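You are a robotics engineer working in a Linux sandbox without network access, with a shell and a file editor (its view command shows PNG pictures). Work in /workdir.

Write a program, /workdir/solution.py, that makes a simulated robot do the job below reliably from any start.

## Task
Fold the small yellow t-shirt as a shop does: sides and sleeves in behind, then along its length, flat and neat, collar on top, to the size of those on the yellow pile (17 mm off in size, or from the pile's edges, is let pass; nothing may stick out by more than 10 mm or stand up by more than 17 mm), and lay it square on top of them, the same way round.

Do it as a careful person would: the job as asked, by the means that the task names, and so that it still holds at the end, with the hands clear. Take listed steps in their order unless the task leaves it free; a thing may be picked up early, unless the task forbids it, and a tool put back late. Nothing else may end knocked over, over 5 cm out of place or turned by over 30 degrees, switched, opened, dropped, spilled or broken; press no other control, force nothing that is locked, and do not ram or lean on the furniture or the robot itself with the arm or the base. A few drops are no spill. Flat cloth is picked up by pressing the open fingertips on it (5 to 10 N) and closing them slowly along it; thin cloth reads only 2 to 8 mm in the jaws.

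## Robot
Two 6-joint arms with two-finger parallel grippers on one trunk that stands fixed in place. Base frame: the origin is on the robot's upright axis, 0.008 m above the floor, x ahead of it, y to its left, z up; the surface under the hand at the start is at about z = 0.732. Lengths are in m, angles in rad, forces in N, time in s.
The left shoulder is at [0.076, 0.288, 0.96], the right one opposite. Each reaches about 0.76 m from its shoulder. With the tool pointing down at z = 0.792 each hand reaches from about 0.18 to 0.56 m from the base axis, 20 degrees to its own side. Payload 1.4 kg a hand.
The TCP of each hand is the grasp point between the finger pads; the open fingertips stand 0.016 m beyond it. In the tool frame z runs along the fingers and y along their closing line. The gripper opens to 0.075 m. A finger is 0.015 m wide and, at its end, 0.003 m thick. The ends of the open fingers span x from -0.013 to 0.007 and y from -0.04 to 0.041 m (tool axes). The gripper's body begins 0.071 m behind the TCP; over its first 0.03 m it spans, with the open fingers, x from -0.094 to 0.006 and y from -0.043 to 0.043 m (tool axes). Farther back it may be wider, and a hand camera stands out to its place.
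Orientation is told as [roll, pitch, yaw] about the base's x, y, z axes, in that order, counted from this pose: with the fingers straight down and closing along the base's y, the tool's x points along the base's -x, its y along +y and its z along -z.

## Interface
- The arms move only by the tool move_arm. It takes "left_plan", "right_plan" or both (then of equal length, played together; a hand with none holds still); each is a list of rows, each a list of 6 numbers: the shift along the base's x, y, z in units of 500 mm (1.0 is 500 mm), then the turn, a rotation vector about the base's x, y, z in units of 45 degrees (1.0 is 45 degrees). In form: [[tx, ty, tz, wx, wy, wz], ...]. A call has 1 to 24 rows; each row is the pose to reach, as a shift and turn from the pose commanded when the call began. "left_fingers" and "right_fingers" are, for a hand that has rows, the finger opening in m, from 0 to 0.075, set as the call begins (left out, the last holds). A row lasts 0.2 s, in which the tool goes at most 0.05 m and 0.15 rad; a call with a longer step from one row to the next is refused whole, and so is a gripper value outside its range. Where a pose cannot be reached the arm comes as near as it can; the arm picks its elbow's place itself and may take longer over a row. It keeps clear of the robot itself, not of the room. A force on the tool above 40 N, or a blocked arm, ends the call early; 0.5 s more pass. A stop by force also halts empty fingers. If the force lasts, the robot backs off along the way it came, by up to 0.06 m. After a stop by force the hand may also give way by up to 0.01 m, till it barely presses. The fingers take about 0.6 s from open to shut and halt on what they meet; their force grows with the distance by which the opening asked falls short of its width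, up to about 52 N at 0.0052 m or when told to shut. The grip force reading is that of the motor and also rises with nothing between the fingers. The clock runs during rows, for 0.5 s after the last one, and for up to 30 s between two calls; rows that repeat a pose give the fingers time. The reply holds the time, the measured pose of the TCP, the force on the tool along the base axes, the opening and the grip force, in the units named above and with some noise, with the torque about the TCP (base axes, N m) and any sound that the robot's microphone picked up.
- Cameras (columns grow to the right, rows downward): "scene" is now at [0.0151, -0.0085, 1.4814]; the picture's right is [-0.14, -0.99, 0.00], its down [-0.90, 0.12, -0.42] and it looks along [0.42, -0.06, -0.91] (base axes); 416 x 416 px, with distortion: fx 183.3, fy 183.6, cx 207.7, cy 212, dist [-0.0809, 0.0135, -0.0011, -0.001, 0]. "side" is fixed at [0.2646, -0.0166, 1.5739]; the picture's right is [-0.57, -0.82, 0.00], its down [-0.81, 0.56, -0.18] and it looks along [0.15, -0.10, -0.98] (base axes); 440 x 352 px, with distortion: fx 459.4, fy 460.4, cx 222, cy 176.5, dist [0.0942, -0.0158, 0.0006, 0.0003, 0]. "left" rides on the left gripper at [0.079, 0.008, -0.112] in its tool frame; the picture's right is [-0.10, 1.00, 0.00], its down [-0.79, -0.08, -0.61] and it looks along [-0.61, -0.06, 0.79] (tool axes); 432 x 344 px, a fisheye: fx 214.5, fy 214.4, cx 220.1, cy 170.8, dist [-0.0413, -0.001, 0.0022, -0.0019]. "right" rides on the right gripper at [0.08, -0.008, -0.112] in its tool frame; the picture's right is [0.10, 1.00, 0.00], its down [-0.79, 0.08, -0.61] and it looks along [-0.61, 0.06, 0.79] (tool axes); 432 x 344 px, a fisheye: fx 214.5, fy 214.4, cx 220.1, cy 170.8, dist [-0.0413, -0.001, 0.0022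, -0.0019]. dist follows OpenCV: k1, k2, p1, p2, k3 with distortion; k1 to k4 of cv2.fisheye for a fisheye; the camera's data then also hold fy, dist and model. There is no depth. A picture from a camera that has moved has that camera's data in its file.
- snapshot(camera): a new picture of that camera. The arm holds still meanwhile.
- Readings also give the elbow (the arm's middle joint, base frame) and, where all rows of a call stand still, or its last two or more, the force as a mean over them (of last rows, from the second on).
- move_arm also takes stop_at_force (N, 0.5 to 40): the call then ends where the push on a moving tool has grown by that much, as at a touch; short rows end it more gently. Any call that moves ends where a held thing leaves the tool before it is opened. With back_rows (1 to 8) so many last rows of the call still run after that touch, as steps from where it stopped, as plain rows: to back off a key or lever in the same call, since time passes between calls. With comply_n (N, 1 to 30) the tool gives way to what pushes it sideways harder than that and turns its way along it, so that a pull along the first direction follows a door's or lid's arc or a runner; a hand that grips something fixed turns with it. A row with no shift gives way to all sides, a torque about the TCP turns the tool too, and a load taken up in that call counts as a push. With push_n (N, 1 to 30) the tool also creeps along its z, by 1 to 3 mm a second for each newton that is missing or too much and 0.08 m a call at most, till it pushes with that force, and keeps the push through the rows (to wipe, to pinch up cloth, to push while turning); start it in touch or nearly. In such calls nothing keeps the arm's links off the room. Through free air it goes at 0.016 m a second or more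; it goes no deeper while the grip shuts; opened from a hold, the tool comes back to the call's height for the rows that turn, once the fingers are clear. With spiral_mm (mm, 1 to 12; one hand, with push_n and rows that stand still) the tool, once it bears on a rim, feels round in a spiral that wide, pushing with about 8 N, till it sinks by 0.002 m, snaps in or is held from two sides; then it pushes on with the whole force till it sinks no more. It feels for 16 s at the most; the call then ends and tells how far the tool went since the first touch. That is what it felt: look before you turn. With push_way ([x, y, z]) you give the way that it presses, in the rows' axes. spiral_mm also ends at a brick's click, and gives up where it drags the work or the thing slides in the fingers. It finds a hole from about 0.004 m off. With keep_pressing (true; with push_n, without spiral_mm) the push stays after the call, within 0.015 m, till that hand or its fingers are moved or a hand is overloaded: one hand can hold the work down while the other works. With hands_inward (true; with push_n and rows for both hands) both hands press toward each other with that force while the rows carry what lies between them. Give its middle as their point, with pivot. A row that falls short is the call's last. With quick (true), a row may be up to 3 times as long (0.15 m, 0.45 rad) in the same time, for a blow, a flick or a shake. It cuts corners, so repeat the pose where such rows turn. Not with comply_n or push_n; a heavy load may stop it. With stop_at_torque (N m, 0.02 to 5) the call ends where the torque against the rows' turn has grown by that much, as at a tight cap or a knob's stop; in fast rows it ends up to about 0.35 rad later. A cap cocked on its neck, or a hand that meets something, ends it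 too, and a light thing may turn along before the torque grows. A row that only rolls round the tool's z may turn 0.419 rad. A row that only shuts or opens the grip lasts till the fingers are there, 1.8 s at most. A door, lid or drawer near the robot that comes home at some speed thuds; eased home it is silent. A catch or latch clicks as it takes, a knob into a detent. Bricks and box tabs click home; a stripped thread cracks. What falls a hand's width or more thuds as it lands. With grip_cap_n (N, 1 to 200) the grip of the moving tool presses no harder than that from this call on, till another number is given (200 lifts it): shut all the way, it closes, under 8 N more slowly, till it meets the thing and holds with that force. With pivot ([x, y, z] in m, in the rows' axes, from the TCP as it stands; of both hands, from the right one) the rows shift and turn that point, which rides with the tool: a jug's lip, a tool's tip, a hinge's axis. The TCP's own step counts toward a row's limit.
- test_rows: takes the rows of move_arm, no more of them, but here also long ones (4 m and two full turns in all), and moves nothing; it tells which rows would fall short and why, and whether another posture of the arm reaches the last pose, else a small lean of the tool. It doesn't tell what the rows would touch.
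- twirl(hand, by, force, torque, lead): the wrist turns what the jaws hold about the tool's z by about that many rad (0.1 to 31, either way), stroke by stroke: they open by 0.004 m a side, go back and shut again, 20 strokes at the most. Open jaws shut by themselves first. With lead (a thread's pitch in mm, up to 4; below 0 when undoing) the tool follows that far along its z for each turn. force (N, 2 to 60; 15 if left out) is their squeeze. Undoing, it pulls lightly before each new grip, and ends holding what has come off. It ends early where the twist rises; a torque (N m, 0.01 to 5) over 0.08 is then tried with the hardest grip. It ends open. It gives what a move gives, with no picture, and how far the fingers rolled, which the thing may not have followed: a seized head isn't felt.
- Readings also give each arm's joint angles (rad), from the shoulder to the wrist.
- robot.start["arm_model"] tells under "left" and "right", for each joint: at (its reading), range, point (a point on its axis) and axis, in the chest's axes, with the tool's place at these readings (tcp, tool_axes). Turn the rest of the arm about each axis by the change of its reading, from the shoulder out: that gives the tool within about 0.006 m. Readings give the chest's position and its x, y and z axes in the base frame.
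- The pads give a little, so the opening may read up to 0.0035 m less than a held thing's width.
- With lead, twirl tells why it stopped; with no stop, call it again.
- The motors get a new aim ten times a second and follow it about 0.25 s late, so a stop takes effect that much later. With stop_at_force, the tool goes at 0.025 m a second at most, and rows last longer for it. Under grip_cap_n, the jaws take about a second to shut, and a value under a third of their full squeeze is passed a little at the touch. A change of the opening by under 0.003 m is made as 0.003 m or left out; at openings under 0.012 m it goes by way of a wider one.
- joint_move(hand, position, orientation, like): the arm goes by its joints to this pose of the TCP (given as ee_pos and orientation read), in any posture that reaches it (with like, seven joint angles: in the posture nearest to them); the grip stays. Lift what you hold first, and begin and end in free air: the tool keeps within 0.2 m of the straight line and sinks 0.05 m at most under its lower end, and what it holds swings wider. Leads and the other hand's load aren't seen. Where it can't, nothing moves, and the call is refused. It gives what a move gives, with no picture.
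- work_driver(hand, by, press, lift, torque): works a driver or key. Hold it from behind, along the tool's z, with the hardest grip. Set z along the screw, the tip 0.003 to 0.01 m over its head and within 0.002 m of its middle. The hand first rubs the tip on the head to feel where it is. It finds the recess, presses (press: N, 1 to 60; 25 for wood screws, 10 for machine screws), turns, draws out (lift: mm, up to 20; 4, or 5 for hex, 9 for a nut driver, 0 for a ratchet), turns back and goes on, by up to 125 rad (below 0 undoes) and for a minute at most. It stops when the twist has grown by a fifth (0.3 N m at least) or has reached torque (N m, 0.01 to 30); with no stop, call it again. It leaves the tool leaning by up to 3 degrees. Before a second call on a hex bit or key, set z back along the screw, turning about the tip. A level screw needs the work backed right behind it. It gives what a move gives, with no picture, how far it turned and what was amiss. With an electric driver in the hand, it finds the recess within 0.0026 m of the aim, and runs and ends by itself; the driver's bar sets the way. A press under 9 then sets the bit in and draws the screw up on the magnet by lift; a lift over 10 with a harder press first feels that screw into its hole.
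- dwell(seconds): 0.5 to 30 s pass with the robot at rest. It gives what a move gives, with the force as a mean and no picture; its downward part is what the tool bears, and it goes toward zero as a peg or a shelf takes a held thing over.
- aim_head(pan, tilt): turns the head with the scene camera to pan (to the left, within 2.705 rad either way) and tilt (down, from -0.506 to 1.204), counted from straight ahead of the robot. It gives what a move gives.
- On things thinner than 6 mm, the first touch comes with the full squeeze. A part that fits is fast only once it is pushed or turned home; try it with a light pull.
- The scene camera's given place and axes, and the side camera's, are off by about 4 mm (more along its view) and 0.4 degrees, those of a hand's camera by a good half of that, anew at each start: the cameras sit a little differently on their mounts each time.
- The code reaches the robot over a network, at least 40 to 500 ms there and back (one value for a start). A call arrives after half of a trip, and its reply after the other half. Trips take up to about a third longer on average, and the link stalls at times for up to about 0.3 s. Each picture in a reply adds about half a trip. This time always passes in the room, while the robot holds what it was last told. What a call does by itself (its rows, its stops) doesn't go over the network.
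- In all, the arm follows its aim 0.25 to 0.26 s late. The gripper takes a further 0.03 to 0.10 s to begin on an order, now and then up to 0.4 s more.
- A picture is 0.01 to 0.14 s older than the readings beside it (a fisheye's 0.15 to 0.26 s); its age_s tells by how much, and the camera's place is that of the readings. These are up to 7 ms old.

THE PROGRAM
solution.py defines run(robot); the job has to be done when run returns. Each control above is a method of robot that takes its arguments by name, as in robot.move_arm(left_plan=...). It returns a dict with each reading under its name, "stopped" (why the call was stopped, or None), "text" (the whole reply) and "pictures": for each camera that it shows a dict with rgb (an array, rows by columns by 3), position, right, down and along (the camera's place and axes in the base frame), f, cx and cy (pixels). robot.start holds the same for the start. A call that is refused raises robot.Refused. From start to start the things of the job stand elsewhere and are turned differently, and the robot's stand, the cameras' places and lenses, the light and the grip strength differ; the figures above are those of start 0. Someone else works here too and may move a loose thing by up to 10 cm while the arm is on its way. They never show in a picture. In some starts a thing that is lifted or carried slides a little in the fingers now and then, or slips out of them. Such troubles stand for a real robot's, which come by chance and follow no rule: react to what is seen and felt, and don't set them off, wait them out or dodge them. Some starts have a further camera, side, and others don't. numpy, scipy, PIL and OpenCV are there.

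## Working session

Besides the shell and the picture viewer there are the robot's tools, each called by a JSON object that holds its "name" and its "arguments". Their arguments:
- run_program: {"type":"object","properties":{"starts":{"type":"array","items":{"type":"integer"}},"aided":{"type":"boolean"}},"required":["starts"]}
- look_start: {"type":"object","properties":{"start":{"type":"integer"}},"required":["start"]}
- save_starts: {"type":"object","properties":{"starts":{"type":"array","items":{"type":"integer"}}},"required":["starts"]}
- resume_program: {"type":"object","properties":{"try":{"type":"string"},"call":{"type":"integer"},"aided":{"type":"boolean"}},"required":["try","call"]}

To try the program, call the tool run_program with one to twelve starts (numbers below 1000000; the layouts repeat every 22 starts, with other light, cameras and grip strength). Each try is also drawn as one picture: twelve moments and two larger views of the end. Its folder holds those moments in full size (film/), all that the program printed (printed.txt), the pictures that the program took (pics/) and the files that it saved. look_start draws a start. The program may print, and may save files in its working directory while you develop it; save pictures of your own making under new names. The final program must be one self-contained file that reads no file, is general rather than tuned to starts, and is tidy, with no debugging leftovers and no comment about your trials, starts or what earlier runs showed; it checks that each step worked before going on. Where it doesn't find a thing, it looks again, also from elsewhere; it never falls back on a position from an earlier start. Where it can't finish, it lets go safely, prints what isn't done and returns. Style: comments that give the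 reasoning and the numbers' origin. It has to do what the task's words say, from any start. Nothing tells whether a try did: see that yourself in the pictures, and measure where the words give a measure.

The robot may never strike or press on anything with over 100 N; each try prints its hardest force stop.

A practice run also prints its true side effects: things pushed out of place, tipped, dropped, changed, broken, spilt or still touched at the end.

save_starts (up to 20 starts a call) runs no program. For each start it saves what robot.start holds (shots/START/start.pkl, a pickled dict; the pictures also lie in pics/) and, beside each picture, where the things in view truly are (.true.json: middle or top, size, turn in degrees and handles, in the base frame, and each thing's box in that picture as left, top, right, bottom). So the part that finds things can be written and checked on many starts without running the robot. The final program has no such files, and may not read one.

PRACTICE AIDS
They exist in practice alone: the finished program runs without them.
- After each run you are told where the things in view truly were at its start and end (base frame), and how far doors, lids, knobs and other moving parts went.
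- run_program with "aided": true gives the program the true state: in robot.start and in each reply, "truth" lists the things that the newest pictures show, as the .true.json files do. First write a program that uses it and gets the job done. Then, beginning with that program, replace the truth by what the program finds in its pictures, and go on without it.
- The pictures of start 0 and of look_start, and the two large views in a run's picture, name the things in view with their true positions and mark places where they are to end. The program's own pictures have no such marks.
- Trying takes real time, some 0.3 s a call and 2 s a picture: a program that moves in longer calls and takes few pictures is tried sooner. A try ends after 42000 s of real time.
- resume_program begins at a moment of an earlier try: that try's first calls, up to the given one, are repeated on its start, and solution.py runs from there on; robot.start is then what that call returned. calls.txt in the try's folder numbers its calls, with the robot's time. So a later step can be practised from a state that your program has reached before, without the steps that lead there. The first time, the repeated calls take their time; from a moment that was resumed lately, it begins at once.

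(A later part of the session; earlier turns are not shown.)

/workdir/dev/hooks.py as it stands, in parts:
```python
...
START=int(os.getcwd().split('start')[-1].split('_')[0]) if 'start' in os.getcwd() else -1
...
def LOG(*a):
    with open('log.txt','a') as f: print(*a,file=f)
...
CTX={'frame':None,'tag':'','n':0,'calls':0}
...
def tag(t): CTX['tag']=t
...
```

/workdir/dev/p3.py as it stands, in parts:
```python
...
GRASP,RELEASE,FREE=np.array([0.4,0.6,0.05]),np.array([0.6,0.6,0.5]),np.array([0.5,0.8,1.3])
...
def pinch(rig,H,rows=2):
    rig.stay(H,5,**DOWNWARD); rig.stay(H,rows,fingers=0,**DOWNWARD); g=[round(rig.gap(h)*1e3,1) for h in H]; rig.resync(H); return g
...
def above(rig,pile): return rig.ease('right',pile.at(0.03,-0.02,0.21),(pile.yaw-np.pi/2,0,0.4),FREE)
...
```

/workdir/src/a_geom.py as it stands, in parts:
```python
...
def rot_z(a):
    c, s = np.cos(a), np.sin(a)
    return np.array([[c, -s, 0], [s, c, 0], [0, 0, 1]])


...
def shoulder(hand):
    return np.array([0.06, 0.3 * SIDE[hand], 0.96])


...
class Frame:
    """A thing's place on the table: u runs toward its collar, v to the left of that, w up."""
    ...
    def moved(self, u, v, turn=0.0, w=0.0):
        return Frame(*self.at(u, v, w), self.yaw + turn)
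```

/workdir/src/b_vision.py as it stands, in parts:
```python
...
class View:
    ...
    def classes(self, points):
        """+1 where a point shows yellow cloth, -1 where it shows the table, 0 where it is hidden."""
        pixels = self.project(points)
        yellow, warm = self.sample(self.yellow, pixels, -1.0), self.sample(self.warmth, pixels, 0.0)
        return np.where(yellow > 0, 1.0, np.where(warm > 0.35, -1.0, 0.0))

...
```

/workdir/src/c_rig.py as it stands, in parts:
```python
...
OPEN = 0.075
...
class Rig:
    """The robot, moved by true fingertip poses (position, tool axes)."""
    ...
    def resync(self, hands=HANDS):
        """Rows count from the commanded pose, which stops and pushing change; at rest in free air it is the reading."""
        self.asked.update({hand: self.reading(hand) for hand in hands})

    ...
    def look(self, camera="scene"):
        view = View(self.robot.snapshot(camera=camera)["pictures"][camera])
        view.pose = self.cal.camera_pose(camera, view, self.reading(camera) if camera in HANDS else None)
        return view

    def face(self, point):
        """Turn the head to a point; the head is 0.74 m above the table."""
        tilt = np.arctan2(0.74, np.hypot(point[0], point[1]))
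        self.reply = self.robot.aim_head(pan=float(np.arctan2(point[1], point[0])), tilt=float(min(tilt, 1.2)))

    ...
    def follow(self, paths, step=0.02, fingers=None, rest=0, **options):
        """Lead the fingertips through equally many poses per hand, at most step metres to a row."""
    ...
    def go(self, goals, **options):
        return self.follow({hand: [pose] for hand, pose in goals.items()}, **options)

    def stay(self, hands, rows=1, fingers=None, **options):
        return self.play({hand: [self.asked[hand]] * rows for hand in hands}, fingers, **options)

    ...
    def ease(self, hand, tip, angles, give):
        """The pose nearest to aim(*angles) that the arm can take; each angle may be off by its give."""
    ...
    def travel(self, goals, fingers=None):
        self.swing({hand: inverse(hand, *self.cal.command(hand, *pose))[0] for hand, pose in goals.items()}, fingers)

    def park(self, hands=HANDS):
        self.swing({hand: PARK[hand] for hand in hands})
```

```bash
cd /workdir && cat dev/p3.py dev/v.py; cat dev/mk.sh dev/g.sh dev/last.sh dev/tops.sh dev/top.py dev/crop.py dev/ld.py; python3 dev/lay.py
```

```text
DOWNWARD=dict(push_n=5,push_way=[0,0,-1])
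GRASP,RELEASE,FREE=np.array([0.4,0.6,0.05]),np.array([0.6,0.6,0.5]),np.array([0.5,0.8,1.3])
SBASE=dict(t=0.55,beta=0.45,op=0.04,out=0.004,a1=0.15,op2=0.022,sweep=0.04,hend=0.016,um=0.012,du=0.012,k=0.5,rho=0.55,rho1=0.5,line=0.106,swap=False)
def plan_side(rig,F,side,h,P,extra=0.0):
    rho=P['rho']; line=P['line']; u,v=np.array([0.247,0.204])+P['t']*np.array([0.091,0.058])
    b=P['op']/2-P['out']; u+=b*np.sin(rho); v-=b*np.cos(rho); d=v-line
    def pose(s,dz=0.0,f=0.0):
        th=np.pi*s; g=(1-np.cos(th))/2; din=f*P['sweep']
        return rig.ease(h,F.at(u-din*np.sin(P['rho1'])+P['um']*np.interp(g,[0,0.4,0.88,1],[0,0,1,0])+P['du']*g,side*(line+d*np.cos(th)-din*np.cos(P['rho1'])),P['k']*d*np.sin(th)+(P['hend']+extra)*s+dz),
            (F.yaw+side*(rho-(rho+P['rho1'])*s),P['beta']+0.1*s,side*P['a1']*s),GRASP if s==0 and dz<0.02 else RELEASE if dz<0.04 else FREE)
    return dict(over=pose(0,0.07),down=pose(0,0.008),lift=pose(0.1,0.012),arc=[pose(s) for s in np.linspace(0.2,1,14)],away=[pose(1,0,1),pose(1,0.03,1)],up=pose(1,0.08))
def pinch(rig,H,rows=2):
    rig.stay(H,5,**DOWNWARD); rig.stay(H,rows,fingers=0,**DOWNWARD); g=[round(rig.gap(h)*1e3,1) for h in H]; rig.resync(H); return g
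def side_fold(rig,F,side,V,extra=0.0):
    P=dict(SBASE,**V); h='left' if (side>0)!=P['swap'] else 'right'
    try: pl=plan_side(rig,F,side,h,P,extra)
    except Trouble: h=OTHER[h]; pl=plan_side(rig,F,side,h,P,extra)
    tag('over'); rig.travel({h:pl['over']},fingers=P['op']); r0=rig.go({h:pl['down']})
    tag('press'); g=pinch(rig,[h])
    tag('lift'); rig.go({h:pl['lift']},step=0.015); rig.resync([h])
    tag('end'); r=rig.follow({h:pl['arc']},step=0.045)
    tag('open'); rig.stay([h],1,fingers=P['op2'])
    tag('away'); r2=rig.follow({h:pl['away']},step=0.012)
    tag('park'); rig.go({h:pl['up']},step=0.03); rig.park([h]); view=rig.look()
    e=view.trace(F,*[(0.02,side*0.093),(0.40,side*0.093)][::side],0.008)
    LOG('RES',side,h,V,'gap',g,'edge',edge_at(e,side),r0 or '',r or '',r2 or '')
    return view
def edge_at(e,side,us=(0.04,0.13,0.22,0.31,0.38)): return [int(round(side*1e3*np.median(e[abs(e[:,0]-u)<0.02,1]))) if (abs(e[:,0]-u)<0.02).any() else 0 for u in us]
def strip_frame(view,F,u0=0.02,u1=0.40,z=0.008):
    L=view.trace(F,(u0,0.093),(u1,0.093),z); R=view.trace(F,(u1,-0.093),(u0,-0.093),z)
    l,r=np.polyfit(*L.T,1),np.polyfit(*R.T,1); m=(l+r)/2
    return F.moved(0,m[1],np.arctan(m[0])),np.polyval(l-r,[u0,u1])
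LBASE=dict(inset=0.024,op=0.04,out=0.004,pitch=0.65,drag=0.24,k=0.75,a1=0.2,hend=0.025,sweep=0.04,uend=0.41,spread=0.0,op2=0.022)
def length_pose(rig,h,G,P,u,z,lean=0.0,give=RELEASE,dv=0.0): return rig.ease(h,G.at(u,SIDE[h]*(P['v']+dv),z),(G.yaw-SIDE[h]*np.pi/2,P['pitch'],SIDE[h]*lean),give)
def length_fold(rig,F,hem,V):
    P=dict(LBASE,**V); H=HANDS; b=P['op']/2-P['out']; P['v']=hem/2-P['inset']
    def both(*a,**k): return {h:length_pose(rig,h,a[0],P,*a[1:],**k) for h in H}
    def path(l): return {h:[p[h] for p in l] for h in H}
    tag('lover'); rig.travel(both(F,b+0.03,0.08,dv=0.03),fingers=P['op'])
    r0=rig.follow(path([both(F,b,0.03),both(F,b,0.012,give=GRASP)]))
    tag('lpress'); g=pinch(rig,H,3)
    tag('llift'); rig.go(both(F,b+0.005,0.035),step=0.015); rig.resync(H)
    uend=P['uend']-b; d=(uend-b)/2; back=max(0,F.at(b,np.array([-1,1])*P['v'])[:,0].min()-0.235); P['v']+=P['spread']
    tag('ldrag'); r0=r0 or rig.follow(path([both(F,b+0.005-back,0.035+back),both(F,b+0.005-back,P['drag']),both(F,b+0.06-back,0.17)]),step=0.03)
    view=rig.look(); e=view.trace(F,(0.3-back,0.025),(0.3-back,-0.025),0.006); far=np.median(e[:,0])
    G=F.moved(far-0.4355,0); LOG('RES dragged',round(far-0.4355+back,3),len(e))
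    tag('lend'); r=rig.follow(path([both(G,b+d-d*np.cos(np.pi*s),P['k']*d*np.sin(np.pi*s)+P['hend']*s,P['a1']*max(0,s-0.4)/0.6) for s in np.linspace(0.55,1,10)]),step=0.045); rig.look('right')
    tag('lopen'); rig.stay(H,1,fingers=P['op2'])
    tag('laway'); r2=rig.follow(path([both(G,uend+P['sweep'],P['hend']+z,P['a1']) for z in (0,0.03)]),step=0.012)
    tag('lpark'); rig.go(both(G,uend,0.11,P['a1'],dv=0.03),step=0.03); rig.park(H); view=rig.look()
    G,w=strip_frame(view,G,0.25,0.40,0.012); e=view.trace(G,(0.22,-0.06),(0.22,0.06),0.012,14); u=np.median(e[:,0]); far=view.trace(G,(0.44,0.085),(0.44,-0.085),0.015,14)
    LOG('RES len',V,'gap',g,'w',(w*1e3).round(),'fold',round(u,3),'skew %.1f'%np.degrees(np.polyfit(e[:,1],e[:,0],1)[0]),'far',np.percentile(far[:,0],[10,50,100]).round(3),r0 or '',r or '',r2 or '')
    return G.moved(u,0)
PBASE=dict(a0=0.3,op=0.04,out=0.006,over=0.06,a1=0.3,hend=0.025,sweep=0.03,L=0.22,op2=0.03,pw=1.25,uend=-0.1,flat=0.0)
def plan_place(rig,G,pile,P):
    h='right'; a=P['a0']; b=P['op']/2*np.cos(a)-P['out']; low=P['op']/2*np.sin(a)
    y0,y1=G.yaw+np.pi/2,pile.yaw-np.pi/2; ue=P['uend']; give=np.array([0.2,0.7,1.3])
    u0=ue+P['L']+P['over']-0.02; top=pile.at(u0,0,P['L']+0.01); hub=np.array([0.32,-0.25,top[2]]); up=G.at(b+0.02,0,0.23)
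    pick=[rig.ease(h,G.at(u,0,z),(y0,0,-a),g) for u,z,g in ((b,0.09,RELEASE),(b,low+0.012,np.array([0.1,0.7,0.1])),(b+0.005,0.05,give))]
    path=[rig.ease(h,G.at(b+0.02,0,z),(y0,0,-a),give) for z in (0.1,0.15,0.19,0.23)]
    path+=[rig.ease(h,up+(hub-up)*s,(y0*(1-s),0,-a*(1-s)),give) for s in np.linspace(0,1,7)[1:]]
    path+=[rig.ease(h,hub+(top-hub)*s**2,(y1*min(1,1.3*s),0,0.7*s**2),give) for s in np.linspace(0,1,9)[1:]]
    u1=ue+P['flat']
    lay=[rig.ease(h,pile.at(u0+(u1-u0)*s,0,P['hend']+(P['L']-P['hend'])*(1-s**P['pw'])),(y1,0,0.7+(P['a1']-0.7)*s),give) for s in np.linspace(0,1,16)[1:]]
    if P['flat']: lay+=[rig.ease(h,pile.at(u,0,P['hend']),(y1,0,P['a1']),give) for u in np.linspace(u1,ue,5)[1:]]
    away=[rig.ease(h,pile.at(ue-P['sweep'],0,P['hend']+z),(y1,0,P['a1']*f),give) for z,f in ((0.0,0.5),(0.06,0))]+[rig.ease(h,pile.at(-0.05,0,0.13),(y1,0,0),give)]
    return pick,path,lay,away
def above(rig,pile): return rig.ease('right',pile.at(0.03,-0.02,0.21),(pile.yaw-np.pi/2,0,0.4),FREE)
def place(rig,G,pile,V):
    P=dict(PBASE,**V); h='right'; pick,path,lay,away=plan_place(rig,G,pile,P)
    tag('packet'); CTX['frame']=G.moved(-0.11,0); rig.travel({h:rig.ease(h,G.at(0.13,0.02,0.2),(G.yaw+np.pi/2,0,-0.4),FREE)},fingers=OPEN); rig.look(h)
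    tag('pover'); rig.travel({h:pick[0]},fingers=P['op']); r=rig.go({h:pick[1]},step=0.02)
    tag('ppress'); g=pinch(rig,[h],3)
    tag('plift'); rig.go({h:pick[2]},step=0.02); rig.resync([h]); CTX['frame']=pile.moved(-0.22,0)
    tag('pturn'); r=r or rig.follow({h:path},step=0.04)
    tag('play'); r=r or rig.follow({h:lay},step=0.04); rig.look(h)
    tag('popen'); rig.stay([h],1,fingers=P['op2'])
    tag('paway'); r=r or rig.follow({h:away},step=0.015)
    LOG('RES place',V,'gap',g,r or '')
    tag('laid'); rig.travel({h:above(rig,pile)},fingers=OPEN); rig.look(h)
def profile(rig,pile):
    h='right'; y1=pile.yaw-np.pi/2; tag('prof'); up=rig.ease(h,pile.at(0,0.14,0.13),(y1,0.5,0),FREE)
    rig.travel({h:up},fingers=OPEN); rig.go({h:rig.ease(h,pile.at(0,0.14,0.01),(y1,0.7,0),FREE)}); rig.look(h); rig.go({h:up})
def pat(rig,pile):
    h='right'; y1=pile.yaw-np.pi/2; tag('pat')
    for u,v in ((0.05,0),(0.05,0.05),(0.05,-0.05),(-0.03,0)):
        up,dn=[rig.ease(h,pile.at(u,v,z),(y1,0,0),FREE) for z in (0.06,0.012)]
        rig.follow({h:[up,dn,dn,up]},step=0.03,fingers=0.04)
    tag('patted'); rig.travel({h:above(rig,pile)},fingers=OPEN); rig.look(h)
def slide_away(rig,F,by):
    u0,turn=(0.39,0.3) if by>0 else (0.045,1.4)
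    def both(u,z,give=RELEASE): return {h:rig.ease(h,F.at(u,SIDE[h]*0.11,z),(F.yaw-SIDE[h]*turn,0.5,0),give) for h in HANDS}
    tag('slide'); rig.travel(both(u0,0.07),fingers=0.04); rig.go(both(u0,0.008,GRASP)); rig.stay(HANDS,4,**DOWNWARD)
    r=rig.go(both(u0+by,0.008,GRASP),step=0.008,**DOWNWARD); rig.resync(); rig.go(both(u0+by,0.06)); rig.resync(); rig.park()
    F2,share=search_shirt(rig.look(),F.origin[2]); LOG('RES slide',round(by,3),F.local(F2.origin).round(3),round(share,2),r or ''); CTX['frame']=F2
    return F2
def true_pile(robot,rig,F):
    rig.face(np.array([0.42,-0.25,0])); tag('pile'); rig.look()
    th=robot.snapshot(camera='scene')['truth']; sh=[t for t in th if 'own_corners' in t][0]; off=F.at(-0.003,0,0.006)-np.mean(sh['own_corners'][:2],0)
    p=max([t for t in th if t['name'].startswith('folded')],key=lambda t:t['centre'][2]); pile=Frame(*(np.array([*p['centre'][:2],p['foot_top_z'][1]])+off),wrap(np.radians(p['yaw']+90)))
    CTX['frame']=pile.moved(-0.22,0); rig.travel({'right':above(rig,pile)},fingers=OPEN); rig.look('right'); rig.park(['right']); CTX['frame']=F; rig.face(F.at(0.23,0)+[0,-0.1,0])
    return pile
def run(robot):
    rig,F=begin(robot); V=VAR[START]; pile=true_pile(robot,rig,F)
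    near=F.at(0,np.array([-0.07,0.07]))[:,0].min()
    if near<0.215: F=slide_away(rig,F,0.235-near)
    if F.origin[0]>0.31: F=slide_away(rig,F,-0.06)
    view=side_fold(rig,F,-1,V[0]); F2,share=fit_outline(view,PATTERN[:12],F,CLOTH_EDGE)
    view=side_fold(rig,F2,1,V[0],extra=0.006)
    G,w=strip_frame(view,F2); e=view.trace(G,(0,-0.075),(0,0.075),0.006); G=G.moved(np.median(e[abs(e[:,1])>0.04,0]),0)
    LOG('RES strip',(w*1e3).round(),'moved',(F.local(G.origin)[:2]*1e3).round(),'%.1f'%np.degrees(G.yaw-F.yaw))
    G=length_fold(rig,G,w[0],V[1]); place(rig,G,pile,V[2]); profile(rig,pile); pat(rig,pile); rig.park(['right'])
VAR={0:({},{},{}),
 1:({},dict(op=0.03,sweep=0.03),dict(flat=0.04)),
 4:(dict(du=0.018,um=0.006),dict(op=0.05,sweep=0.05),dict(over=0.09,flat=0.06)),
 6:({},dict(inset=0.016),dict(a0=0.1,op=0.03)),
 7:(dict(du=0.018,um=0.0),dict(inset=0.032),dict(a0=0.5)),
 9:(dict(op=0.034,line=0.103),dict(hend=0.018),dict(flat=0.04,hend=0.018)),
 10:(dict(op=0.05,line=0.11,sweep=0.05),dict(spread=0.004),dict(flat=0.04,a0=0.1,op=0.03)),
 11:(dict(t=0.7),dict(op=0.03,sweep=0.03,inset=0.016),dict(over=0.09)),
 12:(dict(k=0.4),dict(a1=0.5),dict(flat=0.04,pw=1.5)),
 13:(dict(t=0.7,du=0.018,um=0.006),dict(k=0.6),dict(over=0.09,flat=0.06,op=0.05)),
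 15:(dict(sweep=0.05,line=0.11),dict(op2=0.012),dict(flat=0.04,op2=0.015)),
 20:(dict(a1=0.5),dict(op=0.05,sweep=0.05,inset=0.016),dict(flat=0.04,a1=0.7))}
#!/bin/bash
cd /workdir; cat src/[a-y]_*.py dev/hooks.py "$@" > solution.py; python3 -c "import solution"
#!/bin/bash
r=${RUN:-$(ls /workdir/runs | tail -1 | cut -c1-3)}
for d in $(ls -d /workdir/runs/${r}_start* | sort -V); do grep -E "$1" $d/log.txt | cut -c1-${2:-160} | sed "s/^/${d##*start} /"; done
#!/bin/bash
# last.sh PATTERN [N] : of the newest run, each start's last (or Nth) view matching PATTERN
r=${RUN:-$(ls /workdir/runs | tail -1 | cut -c1-3)}
for d in $(ls -d /workdir/runs/${r}_start* | sort -V); do if [ -z "$2" ]; then ls $d/v*$1*.pkl 2>/dev/null | tail -1; else ls $d/v*$1*.pkl 2>/dev/null | sed -n "$2p"; fi; done
#!/bin/bash
r=${RUN:-$(ls /workdir/runs | tail -1 | cut -c1-3)}
for d in $(ls -d /workdir/runs/${r}_start* | sort -V); do echo ${d##*start} tops $(grep -o "] top [0-9]*" $d/log.txt | cut -c7- | tr '\n' ' '); done
"""top.py files... : any saved views as pictures from above in their frames, with the nominal 189x229 box"""
import sys,pickle,os
from PIL import Image,ImageDraw
exec(open('/workdir/src/a_geom.py').read()); exec(open('/workdir/src/b_vision.py').read())
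rows=[[]]
for f in sys.argv[1:]:
    if f=='/': rows.append([]); continue
    d=pickle.load(open(f,'rb')); v=View(d['pic']); v.pose=d['pose']; F=Frame(*d['frame']); strip='_park' in f or 'strip' in f
    W=int(os.environ.get('W',200)); r=0.26/W; H=int((0.5 if strip else 0.3)/r); z=0.008 if strip else 0.0 if 'pile' in f else 0.016
    uv=v.project(F.at(0.22-(np.arange(H)[:,None]-H/2)*r,-(np.arange(W)-W/2)*r,z)).astype(np.float32)
    a=cv2.remap(d['pic']['rgb'],uv[...,0],uv[...,1],cv2.INTER_CUBIC); a=(a*(205/np.percentile(a[...,0],90))).clip(0,255).astype(np.uint8)
    im=Image.fromarray(a); D=ImageDraw.Draw(im); D.text((3,3),f.split('start')[-1][:-4],fill=(255,0,255)); l=0.226 if strip else 0.1145
    for sx in(-1,1):
        for sy in(-1,1): x,y=W/2+sx*0.0945/r,H/2+sy*l/r; D.line([(x-sx*14,y),(x,y),(x,y-sy*14)],fill=(0,0,255))
    rows[-1].append(im)
M=Image.new('RGB',(W*max(map(len,rows)),sum(r[0].height for r in rows if r))); y=0
for r in rows:
    for k,i in enumerate(r): M.paste(i,(k*W,y))
    y+=r[0].height if r else 0
M.save('/tmp/a.png')
import sys,pickle,os,cv2,numpy as np
from PIL import Image,ImageDraw
x0,y0,x1,y1=map(int,os.environ.get('B','120,60,310,210').split(',')); s=float(os.environ.get('S',2.1)); ims=[]
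for f in sys.argv[1:]:
    im=Image.fromarray(pickle.load(open(f,'rb'))['pic']['rgb']) if f.endswith('pkl') else Image.open(f).convert('RGB')
    im=im.crop((x0,y0,x1,y1)); im=im.resize((int(im.width*s),int(im.height*s)),Image.LANCZOS)
    if os.environ.get('FLIP'): im=im.rotate(180)
    ImageDraw.Draw(im).text((3,3),f.split('start')[-1][:-4],fill=(255,0,255)); ims.append(im)
W,H=ims[0].size; c=min(int(os.environ.get('C',4)),len(ims)); M=Image.new('RGB',(W*c,H*((len(ims)+c-1)//c)))
for k,i in enumerate(ims): M.paste(i,(k%c*W,k//c*H))
M.save('/tmp/a.png')
import sys,pickle,os,glob
from PIL import Image,ImageDraw
for f in sorted(glob.glob('/workdir/src/[a-y]_*.py')): exec(open(f).read())
np.set_printoptions(suppress=True,linewidth=200)
def ld(pat,k=-1):
    d=pickle.load(open(sorted(glob.glob('/workdir/runs/'+pat))[k],'rb')); v=View(d['pic']); v.pose=d['pose']; return v,Frame(*d['frame']),d
0 [ 0.26  -0.072  0.73 ] 9 pile [ 0.349 -0.512  0.773] -27 in shirt [ 0.02 -0.45]
1 [0.272 0.12  0.73 ] 8 pile [ 0.5   -0.231  0.773] -11 in shirt [ 0.18 -0.38]
2 [0.264 0.061 0.735] -4 pile [ 0.414 -0.427  0.777] -9 in shirt [ 0.18 -0.48]
3 [0.244 0.036 0.74 ] -1 pile [ 0.375 -0.425  0.783] 9 in shirt [ 0.14 -0.46]
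4 [ 0.2   -0.016  0.741] -1 pile [ 0.369 -0.49   0.784] 3 in shirt [ 0.18 -0.47]
5 [ 0.217 -0.027  0.743] -3 pile [ 0.436 -0.504  0.786] 16 in shirt [ 0.24 -0.46]
6 [0.341 0.11  0.733] 9 pile [ 0.57  -0.26   0.776] 15 in shirt [ 0.17 -0.4 ]
7 [0.228 0.128 0.742] 2 pile [ 0.431 -0.325  0.785] 35 in shirt [ 0.19 -0.46]
8 [0.244 0.051 0.742] -5 pile [ 0.346 -0.423  0.785] 4 in shirt [ 0.14 -0.46]
9 [0.177 0.061 0.734] -2 pile [ 0.388 -0.402  0.777] -8 in shirt [ 0.23 -0.45]
10 [0.328 0.076 0.737] 25 pile [ 0.432 -0.294  0.78 ] 9 in shirt [-0.06 -0.38]
11 [ 0.21  -0.025  0.732] 0 pile [ 0.302 -0.443  0.775] 5 in shirt [ 0.1  -0.42]
12 [ 0.288 -0.096  0.735] -1 pile [ 0.384 -0.537  0.777] 8 in shirt [ 0.1  -0.44]
13 [0.262 0.009 0.747] -18 pile [ 0.396 -0.555  0.79 ] -38 in shirt [ 0.3 -0.5]
14 [ 0.294 -0.067  0.737] 8 pile [ 0.543 -0.463  0.78 ] 9 in shirt [ 0.19 -0.43]
15 [ 0.279 -0.068  0.732] -11 pile [ 0.356 -0.585  0.775] -36 in shirt [ 0.17 -0.49]
16 [0.21  0.132 0.735] -12 pile [ 0.365 -0.341  0.777] -6 in shirt [ 0.25 -0.43]
17 [0.233 0.111 0.74 ] -5 pile [ 0.488 -0.368  0.783] 1 in shirt [ 0.29 -0.46]
18 [0.266 0.048 0.742] 10 pile [ 0.407 -0.403  0.785] 17 in shirt [ 0.06 -0.47]
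19 [0.218 0.011 0.74 ] -4 pile [ 0.341 -0.481  0.783] -33 in shirt [ 0.16 -0.48]
20 [0.229 0.203 0.736] 4 pile [ 0.497 -0.31   0.779] 10 in shirt [ 0.23 -0.53]
21 [0.261 0.127 0.73 ] -18 pile [ 0.343 -0.442  0.773] -8 in shirt [ 0.25 -0.52]
```

View /workdir/start0/pics/000_scene.png

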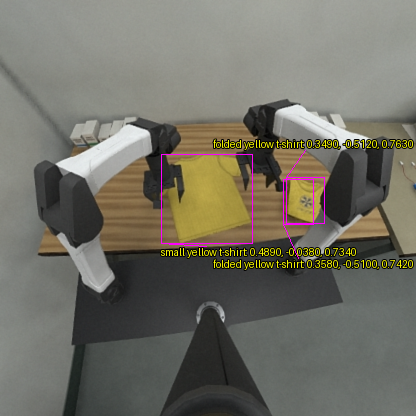

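```bash
cd /workdir && ls runs | tail -14; ls runs/019_start11 state; cat runs/019_start11/calls.txt | tail -70 | cut -c1-100 | head -80; python3 dev/top.py $(dev/last.sh packet) / $(dev/last.sh laid)
```

```text
018_start19
018_start41
019_start0
019_start1
019_start10
019_start11
019_start12
019_start13
019_start15
019_start20
019_start4
019_start6
019_start7
019_start9
runs/019_start11:
cal.state
calls.txt
film
film.png
log.txt
pics
printed.txt
solution.py
v01_scene_pile.pkl
v02_right_pile.pkl
v03_scene_slide.pkl
v04_scene_park.pkl
v05_scene_park.pkl
v06_scene_ldrag.pkl
v07_right_lend.pkl
v08_scene_lpark.pkl
v09_right_packet.pkl
v10_right_play.pkl
v11_right_laid.pkl
v12_right_prof.pkl
v13_right_patted.pkl

state:
cal_0.pkl
cal_1.pkl
cal_10.pkl
cal_107.pkl
cal_11.pkl
cal_12.pkl
cal_129.pkl
cal_13.pkl
cal_15.pkl
cal_151.pkl
cal_173.pkl
cal_19.pkl
cal_195.pkl
cal_217.pkl
cal_239.pkl
cal_261.pkl
cal_4.pkl
cal_41.pkl
cal_6.pkl
cal_63.pkl
cal_7.pkl
cal_85.pkl
cal_9.pkl
53 73.3 s move_arm
54 74.5 s move_arm
55 80.0 s move_arm
56 80.8 s move_arm
57 80.9 s snapshot
58 85.5 s move_arm
59 86.9 s move_arm
60 88.5 s move_arm
61 90.1 s move_arm
62 91.4 s move_arm
63 94.9 s move_arm
64 95.9 s move_arm
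65 97.9 s move_arm
66 99.1 s move_arm
67 104.5 s move_arm
68 106.0 s move_arm
69 106.0 s snapshot
70 110.4 s move_arm
71 111.8 s move_arm
72 113.4 s move_arm
73 115.0 s move_arm
74 116.2 s move_arm
75 119.7 s move_arm
76 120.7 s move_arm
77 122.7 s move_arm
78 123.9 s move_arm
79 129.3 s move_arm
80 130.3 s move_arm
81 130.4 s snapshot
82 135.9 s move_arm
83 137.5 s move_arm
84 139.1 s move_arm
85 140.9 s move_arm
86 141.9 s move_arm
87 144.9 s move_arm
88 145.0 s snapshot
89 147.7 s move_arm
90 147.8 s snapshot
91 153.5 s move_arm
92 155.3 s move_arm
93 156.5 s move_arm
94 161.9 s move_arm
95 162.0 s snapshot
96 167.5 s move_arm
97 168.3 s move_arm
98 168.4 s snapshot
99 170.1 s move_arm
100 171.5 s move_arm
101 173.1 s move_arm
102 174.9 s move_arm
103 176.1 s move_arm
104 181.5 s move_arm
105 184.3 s move_arm
106 188.1 s move_arm
107 188.2 s snapshot
108 189.2 s move_arm
109 192.4 s move_arm
110 193.8 s move_arm
111 193.9 s snapshot
112 196.2 s move_arm
113 198.2 s move_arm
114 198.3 s snapshot
115 200.4 s move_arm
116 203.2 s move_arm
117 205.2 s move_arm
118 207.6 s move_arm
119 210.0 s move_arm
120 211.6 s move_arm
121 211.7 s snapshot
122 213.8 s move_arm
```

View /tmp/a.png

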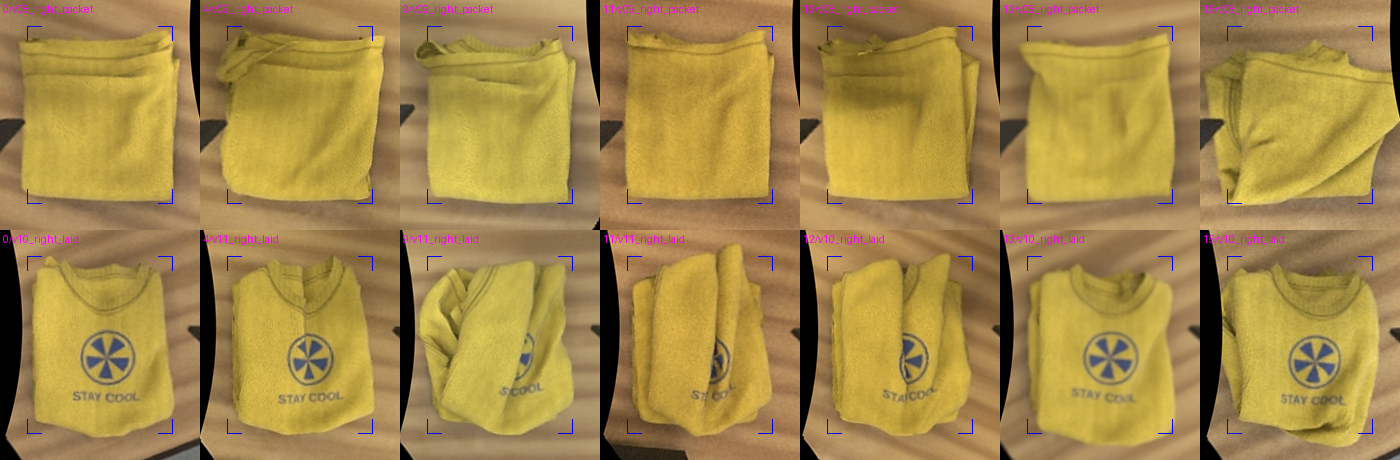

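```bash
cd /workdir && grep -E "RES" runs/019_start11/log.txt | cut -c1-200; cat > dev/x0.py <<'EOF'

import glob,traceback
def saved_frame(run,pat): return Frame(*pickle.load(open(sorted(glob.glob(f'/workdir/runs/{run}_start{START}/v*{pat}.pkl'))[-1],'rb'))['frame'])
def resume(robot):
    rig=Rig(robot); d=pickle.load(open(f'/workdir/state/cal_{START}.pkl','rb')); rig.cal.errors,rig.cal.table=d['errors'],d['table']; return rig
def blob_rect(view,C,z=0.012,half=0.2):
    r=0.002; g=np.arange(-half,half,r); m=np.uint8(view.classes(C.at(g[:,None],g,z))>0)
    n,lab=cv2.connectedComponents(cv2.morphologyEx(m,cv2.MORPH_OPEN,np.ones((3,3)))); k=len(g)//2; c=np.bincount(lab[k-25:k+25,k-25:k+25].ravel(),minlength=2)[1:].argmax()+1
    pts=np.argwhere(lab==c)*r-half; best=None
    for a in np.radians(np.arange(-44,45,0.5)):
        q=pts@rot_z(a)[:2,:2]; lo,hi=np.percentile(q,[4,96],axis=0); s=(hi-lo)/0.92
        if best is None or s.prod()<best[0]: best=(s.prod(),a,(lo+hi)/2,s)
    _,a,c,s=best; return C.moved(0,0,a).moved(*c),s
def show(rig,C,name):
    tag(name); CTX['frame']=C.moved(-0.22,0); b=np.arctan2(*(C.origin-shoulder('right'))[1::-1]); A=Frame(*C.origin,b)
    rig.travel({'right':rig.ease('right',A.at(0.03,0,0.2),(b,0.0,0),FREE)},fingers=OPEN); return rig.look('right')
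def run(robot):
    try: main(robot)
    except Exception as e: LOG('RES FAIL',repr(e)[:200],'|',' '.join(l.split(',')[-1].strip()+':'+l.split(',')[1][6:] for l in traceback.format_exc().splitlines() if l.startswith('  File')))
EOF
cat > dev/x1.py <<'EOF'
def side_drag(rig,C,size,pile,P):
    h='right'; a=P['a']; b=P['op']/2*np.cos(a)-P['out']; low=P['op']/2*np.sin(a); give=np.array([0.15,0.7,0.1])
    v=-size[1]/2+b
    def at(F,v,z,lean=a,u=0.0): return rig.ease(h,F.at(u+P['u'],v,z),(F.yaw,0,lean),give)
    CTX['frame']=C.moved(-0.22,0)
    tag('sover'); rig.travel({h:at(C,v,0.09)},fingers=P['op']); rig.go({h:at(C,v,low+0.012)})
    tag('spress'); g=pinch(rig,[h],3); LOG('RES gap',g)
    tag('slift'); rig.go({h:at(C,v,0.03)}); rig.resync([h]); rig.look(h)
    T=Frame(*pile.origin[:2],C.origin[2],pile.yaw)
    tag('sdrag'); rig.go({h:at(T,0.14,0.03)},step=0.02); rig.look(h); rig.look()
    CTX['frame']=pile.moved(-0.22,0)
    tag('sup'); rig.follow({h:[at(pile,0.11,P['h']*0.7),at(pile,0.06,P['h'])]},step=0.02); rig.look(h)
    tag('son'); rig.follow({h:[at(pile,0.0,P['h']),at(pile,-0.05,0.025),at(pile,-0.085,0.015)]},step=0.02); rig.look(h)
    tag('sopen'); rig.stay([h],1,fingers=0.03); rig.follow({h:[at(pile,-0.115,0.015),at(pile,-0.115,0.08)]},step=0.015)
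def main(robot):
    rig=resume(robot); C=saved_frame('019','packet').moved(0.22,0); pile=saved_frame('019','right_pile').moved(0.22,0); CTX['frame']=C.moved(-0.22,0)
    C,size=blob_rect(rig.look(),C); LOG('RES packet',C.origin,C.yaw,size)
    side_drag(rig,C,size,pile,dict(a=0.3,op=0.05,out=0.008,h=0.06,u=0.0))
    show(rig,pile,'laid')
EOF
dev/mk.sh dev/p3.py dev/x0.py dev/x1.py
```

```text
RES slide 0.023 [ 0.026 -0.002  0.   ] 0.88 
RES -1 right {'t': 0.7} gap [2.9] edge [99, 99, 98, 99, 103]   
RES 1 left {'t': 0.7} gap [2.9] edge [90, 94, 95, 98, 103]   
RES strip [186. 180.] moved [ 3. -5.] 1.5
RES dragged -0.138 12
RES len {'op': 0.03, 'sweep': 0.03, 'inset': 0.016} gap [3.2, 2.9] w [181. 187.] fold 0.23 skew 1.9 far [0.429 0.437 0.455]   
RES place {'over': 0.09} gap [3.2] 
```

{"name": "resume_program", "arguments": {"try": "019_start11", "call": 95, "aided": true}}

```text
start 11: the program ran to its end; ended at 187 s after 18 calls; force stops 0; side effects: none; picture: runs/020_start11/film.png
truly, at the start (base frame, m): small yellow t-shirt middle [0.441, -0.026, 0.735], its own corners (two of the hem, then the upper outer ends) [[0.208, -0.191, 0.735], [0.211, 0.142, 0.735], [0.558, 0.225, 0.736], [0.554, -0.279, 0.736]], the middle of its top edge [0.644, -0.028, 0.735], 100% lying open; folded yellow t-shirt middle [0.302, -0.443, 0.764], turned -85.0 degrees; folded yellow t-shirt middle [0.314, -0.433, 0.743], turned -88.0 degrees
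truly, at the end (base frame, m): small yellow t-shirt middle [0.296, -0.453, 0.786], its own corners (two of the hem, then the upper outer ends) [[0.411, -0.507, 0.791], [0.389, -0.371, 0.793], [0.316, -0.517, 0.785], [0.311, -0.411, 0.788]], the middle of its top edge [0.399, -0.436, 0.776], 26% lying open; folded yellow t-shirt middle [0.303, -0.445, 0.764], turned -84.0 degrees; folded yellow t-shirt middle [0.314, -0.433, 0.743], turned -88.0 degrees
```

```bash
cd /workdir; ls runs | tail -1; dev/g.sh . 170
```

```text
020_start11
11    truth [[314, -63, 27], [310, 68, 26], [220, -65, 17], [226, 40, 20], [312, 0, 8]] top 43
11 RES packet [ 0.42362504 -0.03223979  0.72737126] 0.04174037211742176 [0.20869565 0.18478261]
11 sover    t=166.7 rt=478 r tip=[219.9 -76.7  90.9] lag=[-0.1 -0.1  0.9] [-0.3  0.2 -0. ] F=[-3.0, -1.9, 1.0] gap=49.6 gf=0.1 m=0.75 
11 sover    t=168.1 rt=481 r tip=[219.1 -76.4  21.1] lag=[-0.9  0.2  1.6] [-0.3  0.2 -0. ] F=[0.9, 0.6, 1.7] gap=49.6 gf=0.0 m=0.96 
11 spress   t=169.7 rt=496 r tip=[218.  -77.    8.8] lag=[ -1.8  -0.4 -10.7] [-0.3  0.4 -0.1] F=[-5.6, -1.9, 2.4] gap=49.9 gf=0.1 m=1.00 
11 spress   t=171.7 rt=521 r tip=[217.7 -74.4   8.5] lag=[ -2.2   1.9 -11.1] [ 0.6  0.8 -0.2] F=[-3.4, -1.2, 6.5] gap=5.1 gf=55.9 m=1.00 
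11 RES gap [5.1]
11 slift    t=172.8 rt=536 r tip=[220.6 -77.1  25. ] lag=[ 0.6 -0.5 -5. ] [-0.3 -0.  -0. ] F=[-3.3, -1.4, -0.9] gap=5.1 gf=56.2 m=0.95 
11 sdrag    t=176.4 rt=577 r tip=[  76.5 -267.3   30.1] lag=[ 1.2 -1.1  0.3] [-0.3 -0.3 -0.4] F=[2.0, -0.7, -0.4] gap=5.1 gf=56.2 m=0.72 
11    truth [[179, -263, 30], [184, -138, 27], [83, -259, 26], [98, -162, 20], [181, -206, 8]] top 58
11 sup      t=178.7 rt=606 r tip=[221.   58.8  60.1] lag=[ 1.  -1.1  0.3] [-0.3 -0.5 -0.4] F=[-2.8, 2.3, -0.7] gap=5.1 gf=56.0 m=0.65 
11 son      t=181.5 rt=649 r tip=[220.2 -83.5  16.3] lag=[-0.1  1.6  1.4] [-0.1 -0.5 -0.5] F=[-1.3, 3.8, -1.1] gap=5.1 gf=56.1 m=0.55 
11 sopen    t=182.6 rt=663 r tip=[220.7 -84.6  16.5] lag=[0.6 0.6 1.6] [-0.2 -0.2 -0.4] F=[-2.1, 1.6, 0.3] gap=30.1 gf=0.0 m=0.54 
11 sopen    t=184.9 rt=680 r tip=[ 220.6 -115.3   79.3] lag=[ 0.5 -0.3 -0.6] [-0.1 -0.5 -0. ] F=[-1.2, 0.7, -1.1] gap=30.1 gf=0.0 m=0.27 
11 laid     t=186.7 rt=681 r tip=[245.7 -20.3 199.9] lag=[ 1.5 -2.6  0.1] [-0.3 -0.3  0.2] F=[2.6, -0.9, 0.2] gap=74.9 gf=0.0 m=0.19 
```

```bash
cd /workdir && B=0,0,432,344 S=0.8 C=5 python3 dev/crop.py runs/020_start11/v*right*.pkl
```

```text
(no output)
```

View /tmp/a.png

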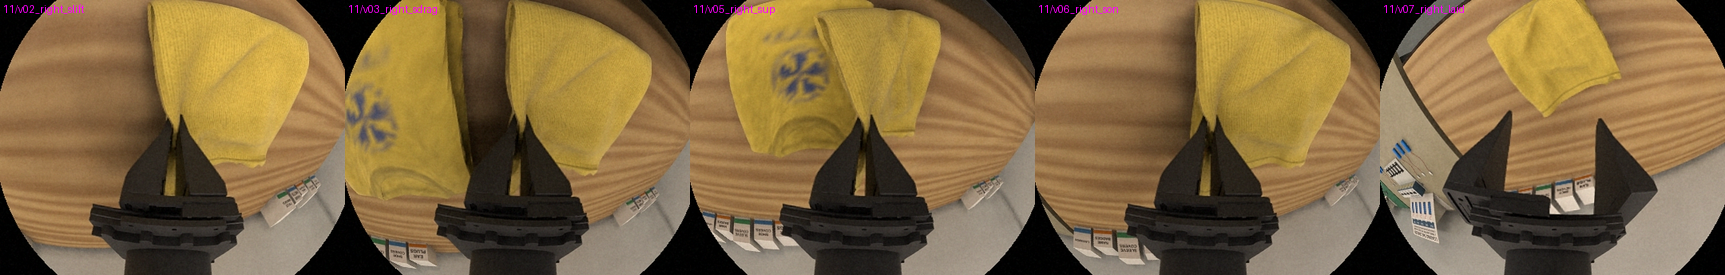

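```bash
cd /workdir && W=330 python3 dev/top.py runs/019_start11/v09_right_packet.pkl runs/020_start11/v07*.pkl runs/020_start11/v06*.pkl runs/020_start11/v05*.pkl; ls runs/020_start11/film
```

```text
00_0s.png
01_20s.png
02_39s.png
03_52s.png
04_69s.png
05_85s.png
06_105s.png
07_123s.png
08_145s.png
09_162s.png
10_172s.png
11_187s.png
```

View /tmp/a.png

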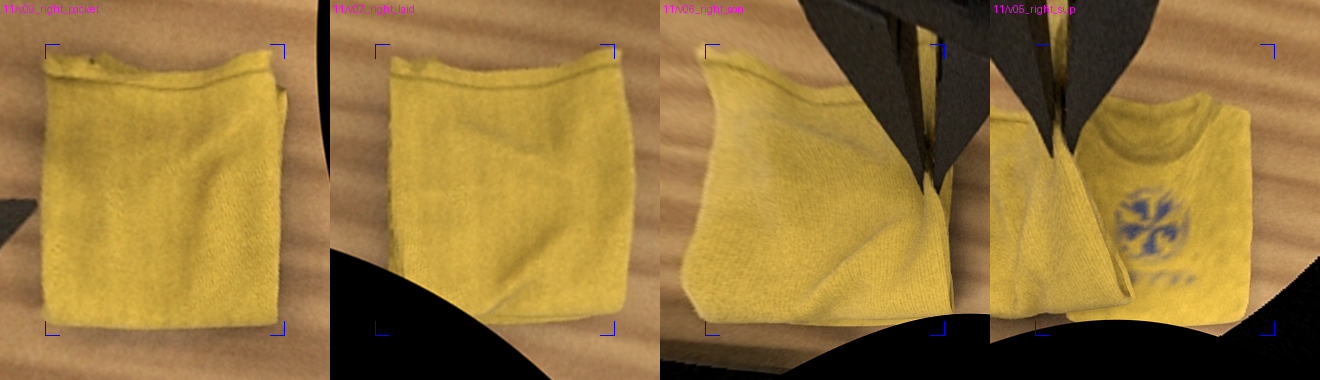

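```bash
cd /workdir && python3 - <<'EOF'
s=open('dev/x0.py').read()
s=s.replace("A.at(0.03,0,0.2),(b,0.0,0)","A.at(0.03,0,0.21),(b,0.0,0)")
s=s.replace("""b=np.arctan2(*(C.origin-shoulder('right'))[1::-1]); A=Frame(*C.origin,b)
    rig.travel({'right':rig.ease('right',A.at(0.03,0,0.21),(b,0.0,0),FREE)},fingers=OPEN)""","""
    rig.travel({'right':above(rig,C)},fingers=OPEN)""")
open('dev/x0.py','w').write(s)
EOF
cat > dev/x2.py <<'EOF'
def side_flip(rig,C,size,pile,P):
    h='right'; a=P['a']; b=P['op']/2*np.cos(a)-P['out']; low=P['op']/2*np.sin(a); give=np.array([0.15,0.7,0.1])
    v=size[1]/2-b
    def at(F,v,z,lean,u=0.0,give=give): return rig.ease(h,F.at(u+P['u'],v,z),(F.yaw,0,lean),give)
    CTX['frame']=C.moved(-0.22,0); loose=np.array([0.15,0.7,0.9])
    T=Frame(*pile.origin[:2],C.origin[2],pile.yaw); R=0.165
    arc=[at(C,v-R+R*np.cos(t),0.01+R*np.sin(t),-a*np.cos(t),give=loose) for t in np.linspace(0.2,np.pi/2,8)]
    if P['mode']=='hang':
        carry=[at(C,v-R-0.03,0.235,0,give=loose),at(pile,0.07,0.19,0,give=loose)]
        lay=[at(pile,0.09-R*np.cos(t),0.012+R*np.sin(t),a*np.cos(t),give=loose) for t in np.linspace(1.4,0,9)]
    else:
        carry=[at(C,v-R-0.06,0.15,0.1,give=loose),at(pile,0.12,0.085,a)]
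        lay=[at(pile,0.0,0.065,a),at(pile,-0.05,0.03,a),at(pile,-0.075,0.012,a)]
    tag('sover'); rig.travel({h:at(C,v,0.09,-a)},fingers=P['op']); rig.go({h:at(C,v,low+0.012,-a)})
    tag('spress'); g=pinch(rig,[h],3); LOG('RES gap',g)
    tag('slift'); rig.go({h:at(C,v,0.03,-a)}); rig.resync([h])
    tag('sarc'); rig.follow({h:arc},step=0.035); rig.look(h)
    CTX['frame']=pile.moved(-0.22,0)
    tag('scarry'); rig.follow({h:carry},step=0.025); rig.look(h)
    tag('slay'); rig.follow({h:lay},step=0.03); rig.look(h)
    tag('sopen'); rig.stay([h],1,fingers=0.03); rig.follow({h:[at(pile,-0.105,0.015,a),at(pile,-0.105,0.08,a)]},step=0.015)
def main(robot):
    rig=resume(robot); C=saved_frame('019','packet').moved(0.22,0); pile=saved_frame('019','right_pile').moved(0.22,0); CTX['frame']=C.moved(-0.22,0)
    C,size=blob_rect(rig.look(),C); LOG('RES packet',C.origin,C.yaw,size)
    side_flip(rig,C,size,pile,dict(a=0.3,op=0.05,out=0.008,u=0.0,mode=MODE))
    show(rig,pile,'laid'); rig.park(['right']); rig.face(pile.origin); rig.look()
EOF
echo "MODE='hang'" > dev/v.py; dev/mk.sh dev/p3.py dev/x0.py dev/x2.py dev/v.py
```

```text
(no output)
```

{"name": "resume_program", "arguments": {"try": "019_start11", "call": 95, "aided": true}}

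```text
start 11: the program ran to its end; ended at 195 s after 20 calls; force stops 0; side effects: none; picture: runs/021_start11/film.png
truly, at the start (base frame, m): small yellow t-shirt middle [0.441, -0.026, 0.735], its own corners (two of the hem, then the upper outer ends) [[0.208, -0.191, 0.735], [0.211, 0.142, 0.735], [0.558, 0.225, 0.736], [0.554, -0.279, 0.736]], the middle of its top edge [0.644, -0.028, 0.735], 100% lying open; folded yellow t-shirt middle [0.302, -0.443, 0.764], turned -85.0 degrees; folded yellow t-shirt middle [0.314, -0.433, 0.743], turned -88.0 degrees
truly, at the end (base frame, m): small yellow t-shirt middle [0.294, -0.455, 0.793], its own corners (two of the hem, then the upper outer ends) [[0.378, -0.335, 0.758], [0.399, -0.501, 0.778], [0.286, -0.405, 0.783], [0.334, -0.467, 0.795]], the middle of its top edge [0.384, -0.412, 0.789], 26% lying open; folded yellow t-shirt middle [0.302, -0.443, 0.764], turned -85.0 degrees; folded yellow t-shirt middle [0.314, -0.433, 0.743], turned -88.0 degrees
```

```bash
cd /workdir; dev/g.sh "RES|truth" 170; echo "MODE='drag'" > dev/v.py; dev/mk.sh dev/p3.py dev/x0.py dev/x2.py dev/v.py
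```

```text
11    truth [[314, -63, 27], [310, 68, 26], [220, -65, 17], [226, 40, 20], [312, 0, 8]] top 43
11 RES packet [ 0.42293557 -0.03233788  0.72737126] 0.024287079597478462 [0.20918254 0.18431363]
11 RES gap [5.1]
11    truth [[305, 102, -15], [311, -66, 5], [207, 40, 10], [250, -26, 22], [304, 24, 16]] top 71
```

{"name": "resume_program", "arguments": {"try": "019_start11", "call": 95, "aided": true}}

```text
start 11: the program ran to its end; ended at 194 s after 20 calls; force stops 0; side effects: none; picture: runs/022_start11/film.png
truly, at the start (base frame, m): small yellow t-shirt middle [0.441, -0.026, 0.735], its own corners (two of the hem, then the upper outer ends) [[0.208, -0.191, 0.735], [0.211, 0.142, 0.735], [0.558, 0.225, 0.736], [0.554, -0.279, 0.736]], the middle of its top edge [0.644, -0.028, 0.735], 100% lying open; folded yellow t-shirt middle [0.302, -0.443, 0.764], turned -85.0 degrees; folded yellow t-shirt middle [0.314, -0.433, 0.743], turned -88.0 degrees
truly, at the end (base frame, m): small yellow t-shirt middle [0.292, -0.435, 0.786], its own corners (two of the hem, then the upper outer ends) [[0.394, -0.321, 0.758], [0.403, -0.466, 0.782], [0.294, -0.381, 0.783], [0.333, -0.429, 0.793]], the middle of its top edge [0.386, -0.401, 0.788], 29% lying open; folded yellow t-shirt middle [0.303, -0.451, 0.764], turned -84.0 degrees; folded yellow t-shirt middle [0.314, -0.434, 0.743], turned -87.0 degrees
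```

```bash
cd /workdir; dev/g.sh "RES|truth" 170; B=0,0,432,344 S=0.8 C=4 python3 dev/crop.py runs/021_start11/v*right*.pkl runs/022_start11/v*right*.pkl
```

```text
11    truth [[314, -63, 27], [310, 68, 26], [220, -65, 17], [226, 40, 20], [312, 0, 8]] top 43
11 RES packet [ 0.42293548 -0.03235484  0.72737126] 0.024287079597478462 [0.20918058 0.18434962]
11 RES gap [5.1]
11    truth [[322, 114, -15], [318, -31, 9], [217, 63, 10], [252, 12, 20], [307, 35, 15]] top 51
```

View /tmp/a.png

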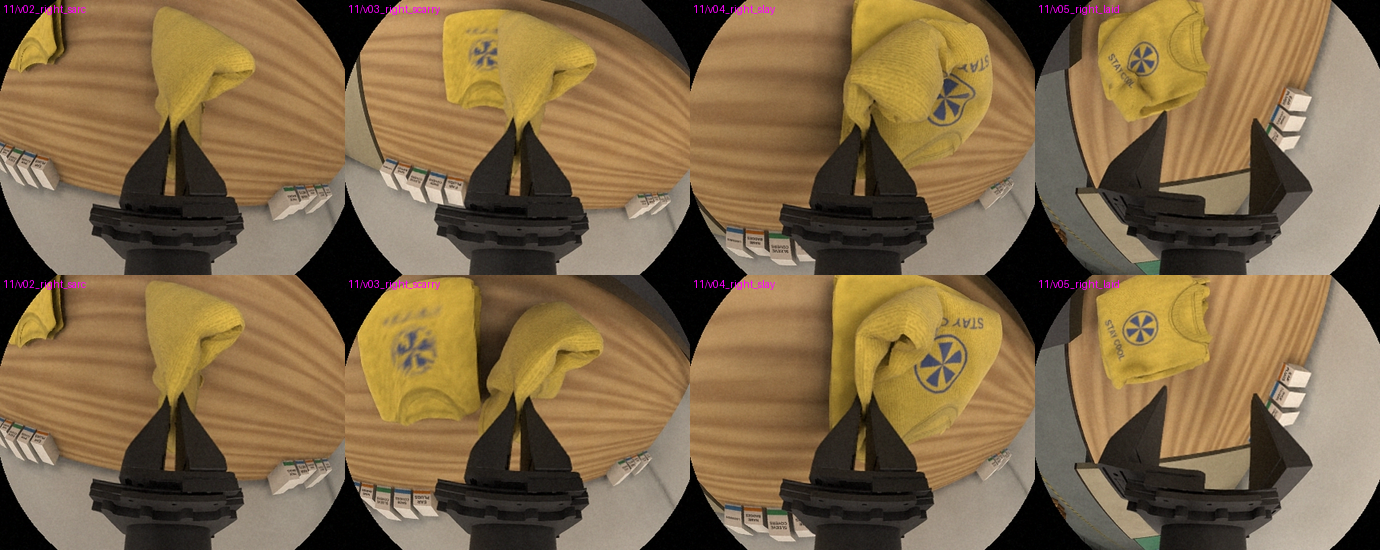

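```bash
cd /workdir && W=330 python3 dev/top.py runs/019_start11/v02*.pkl runs/021_start11/v05*.pkl runs/022_start11/v05*.pkl
```

```text
(no output)
```

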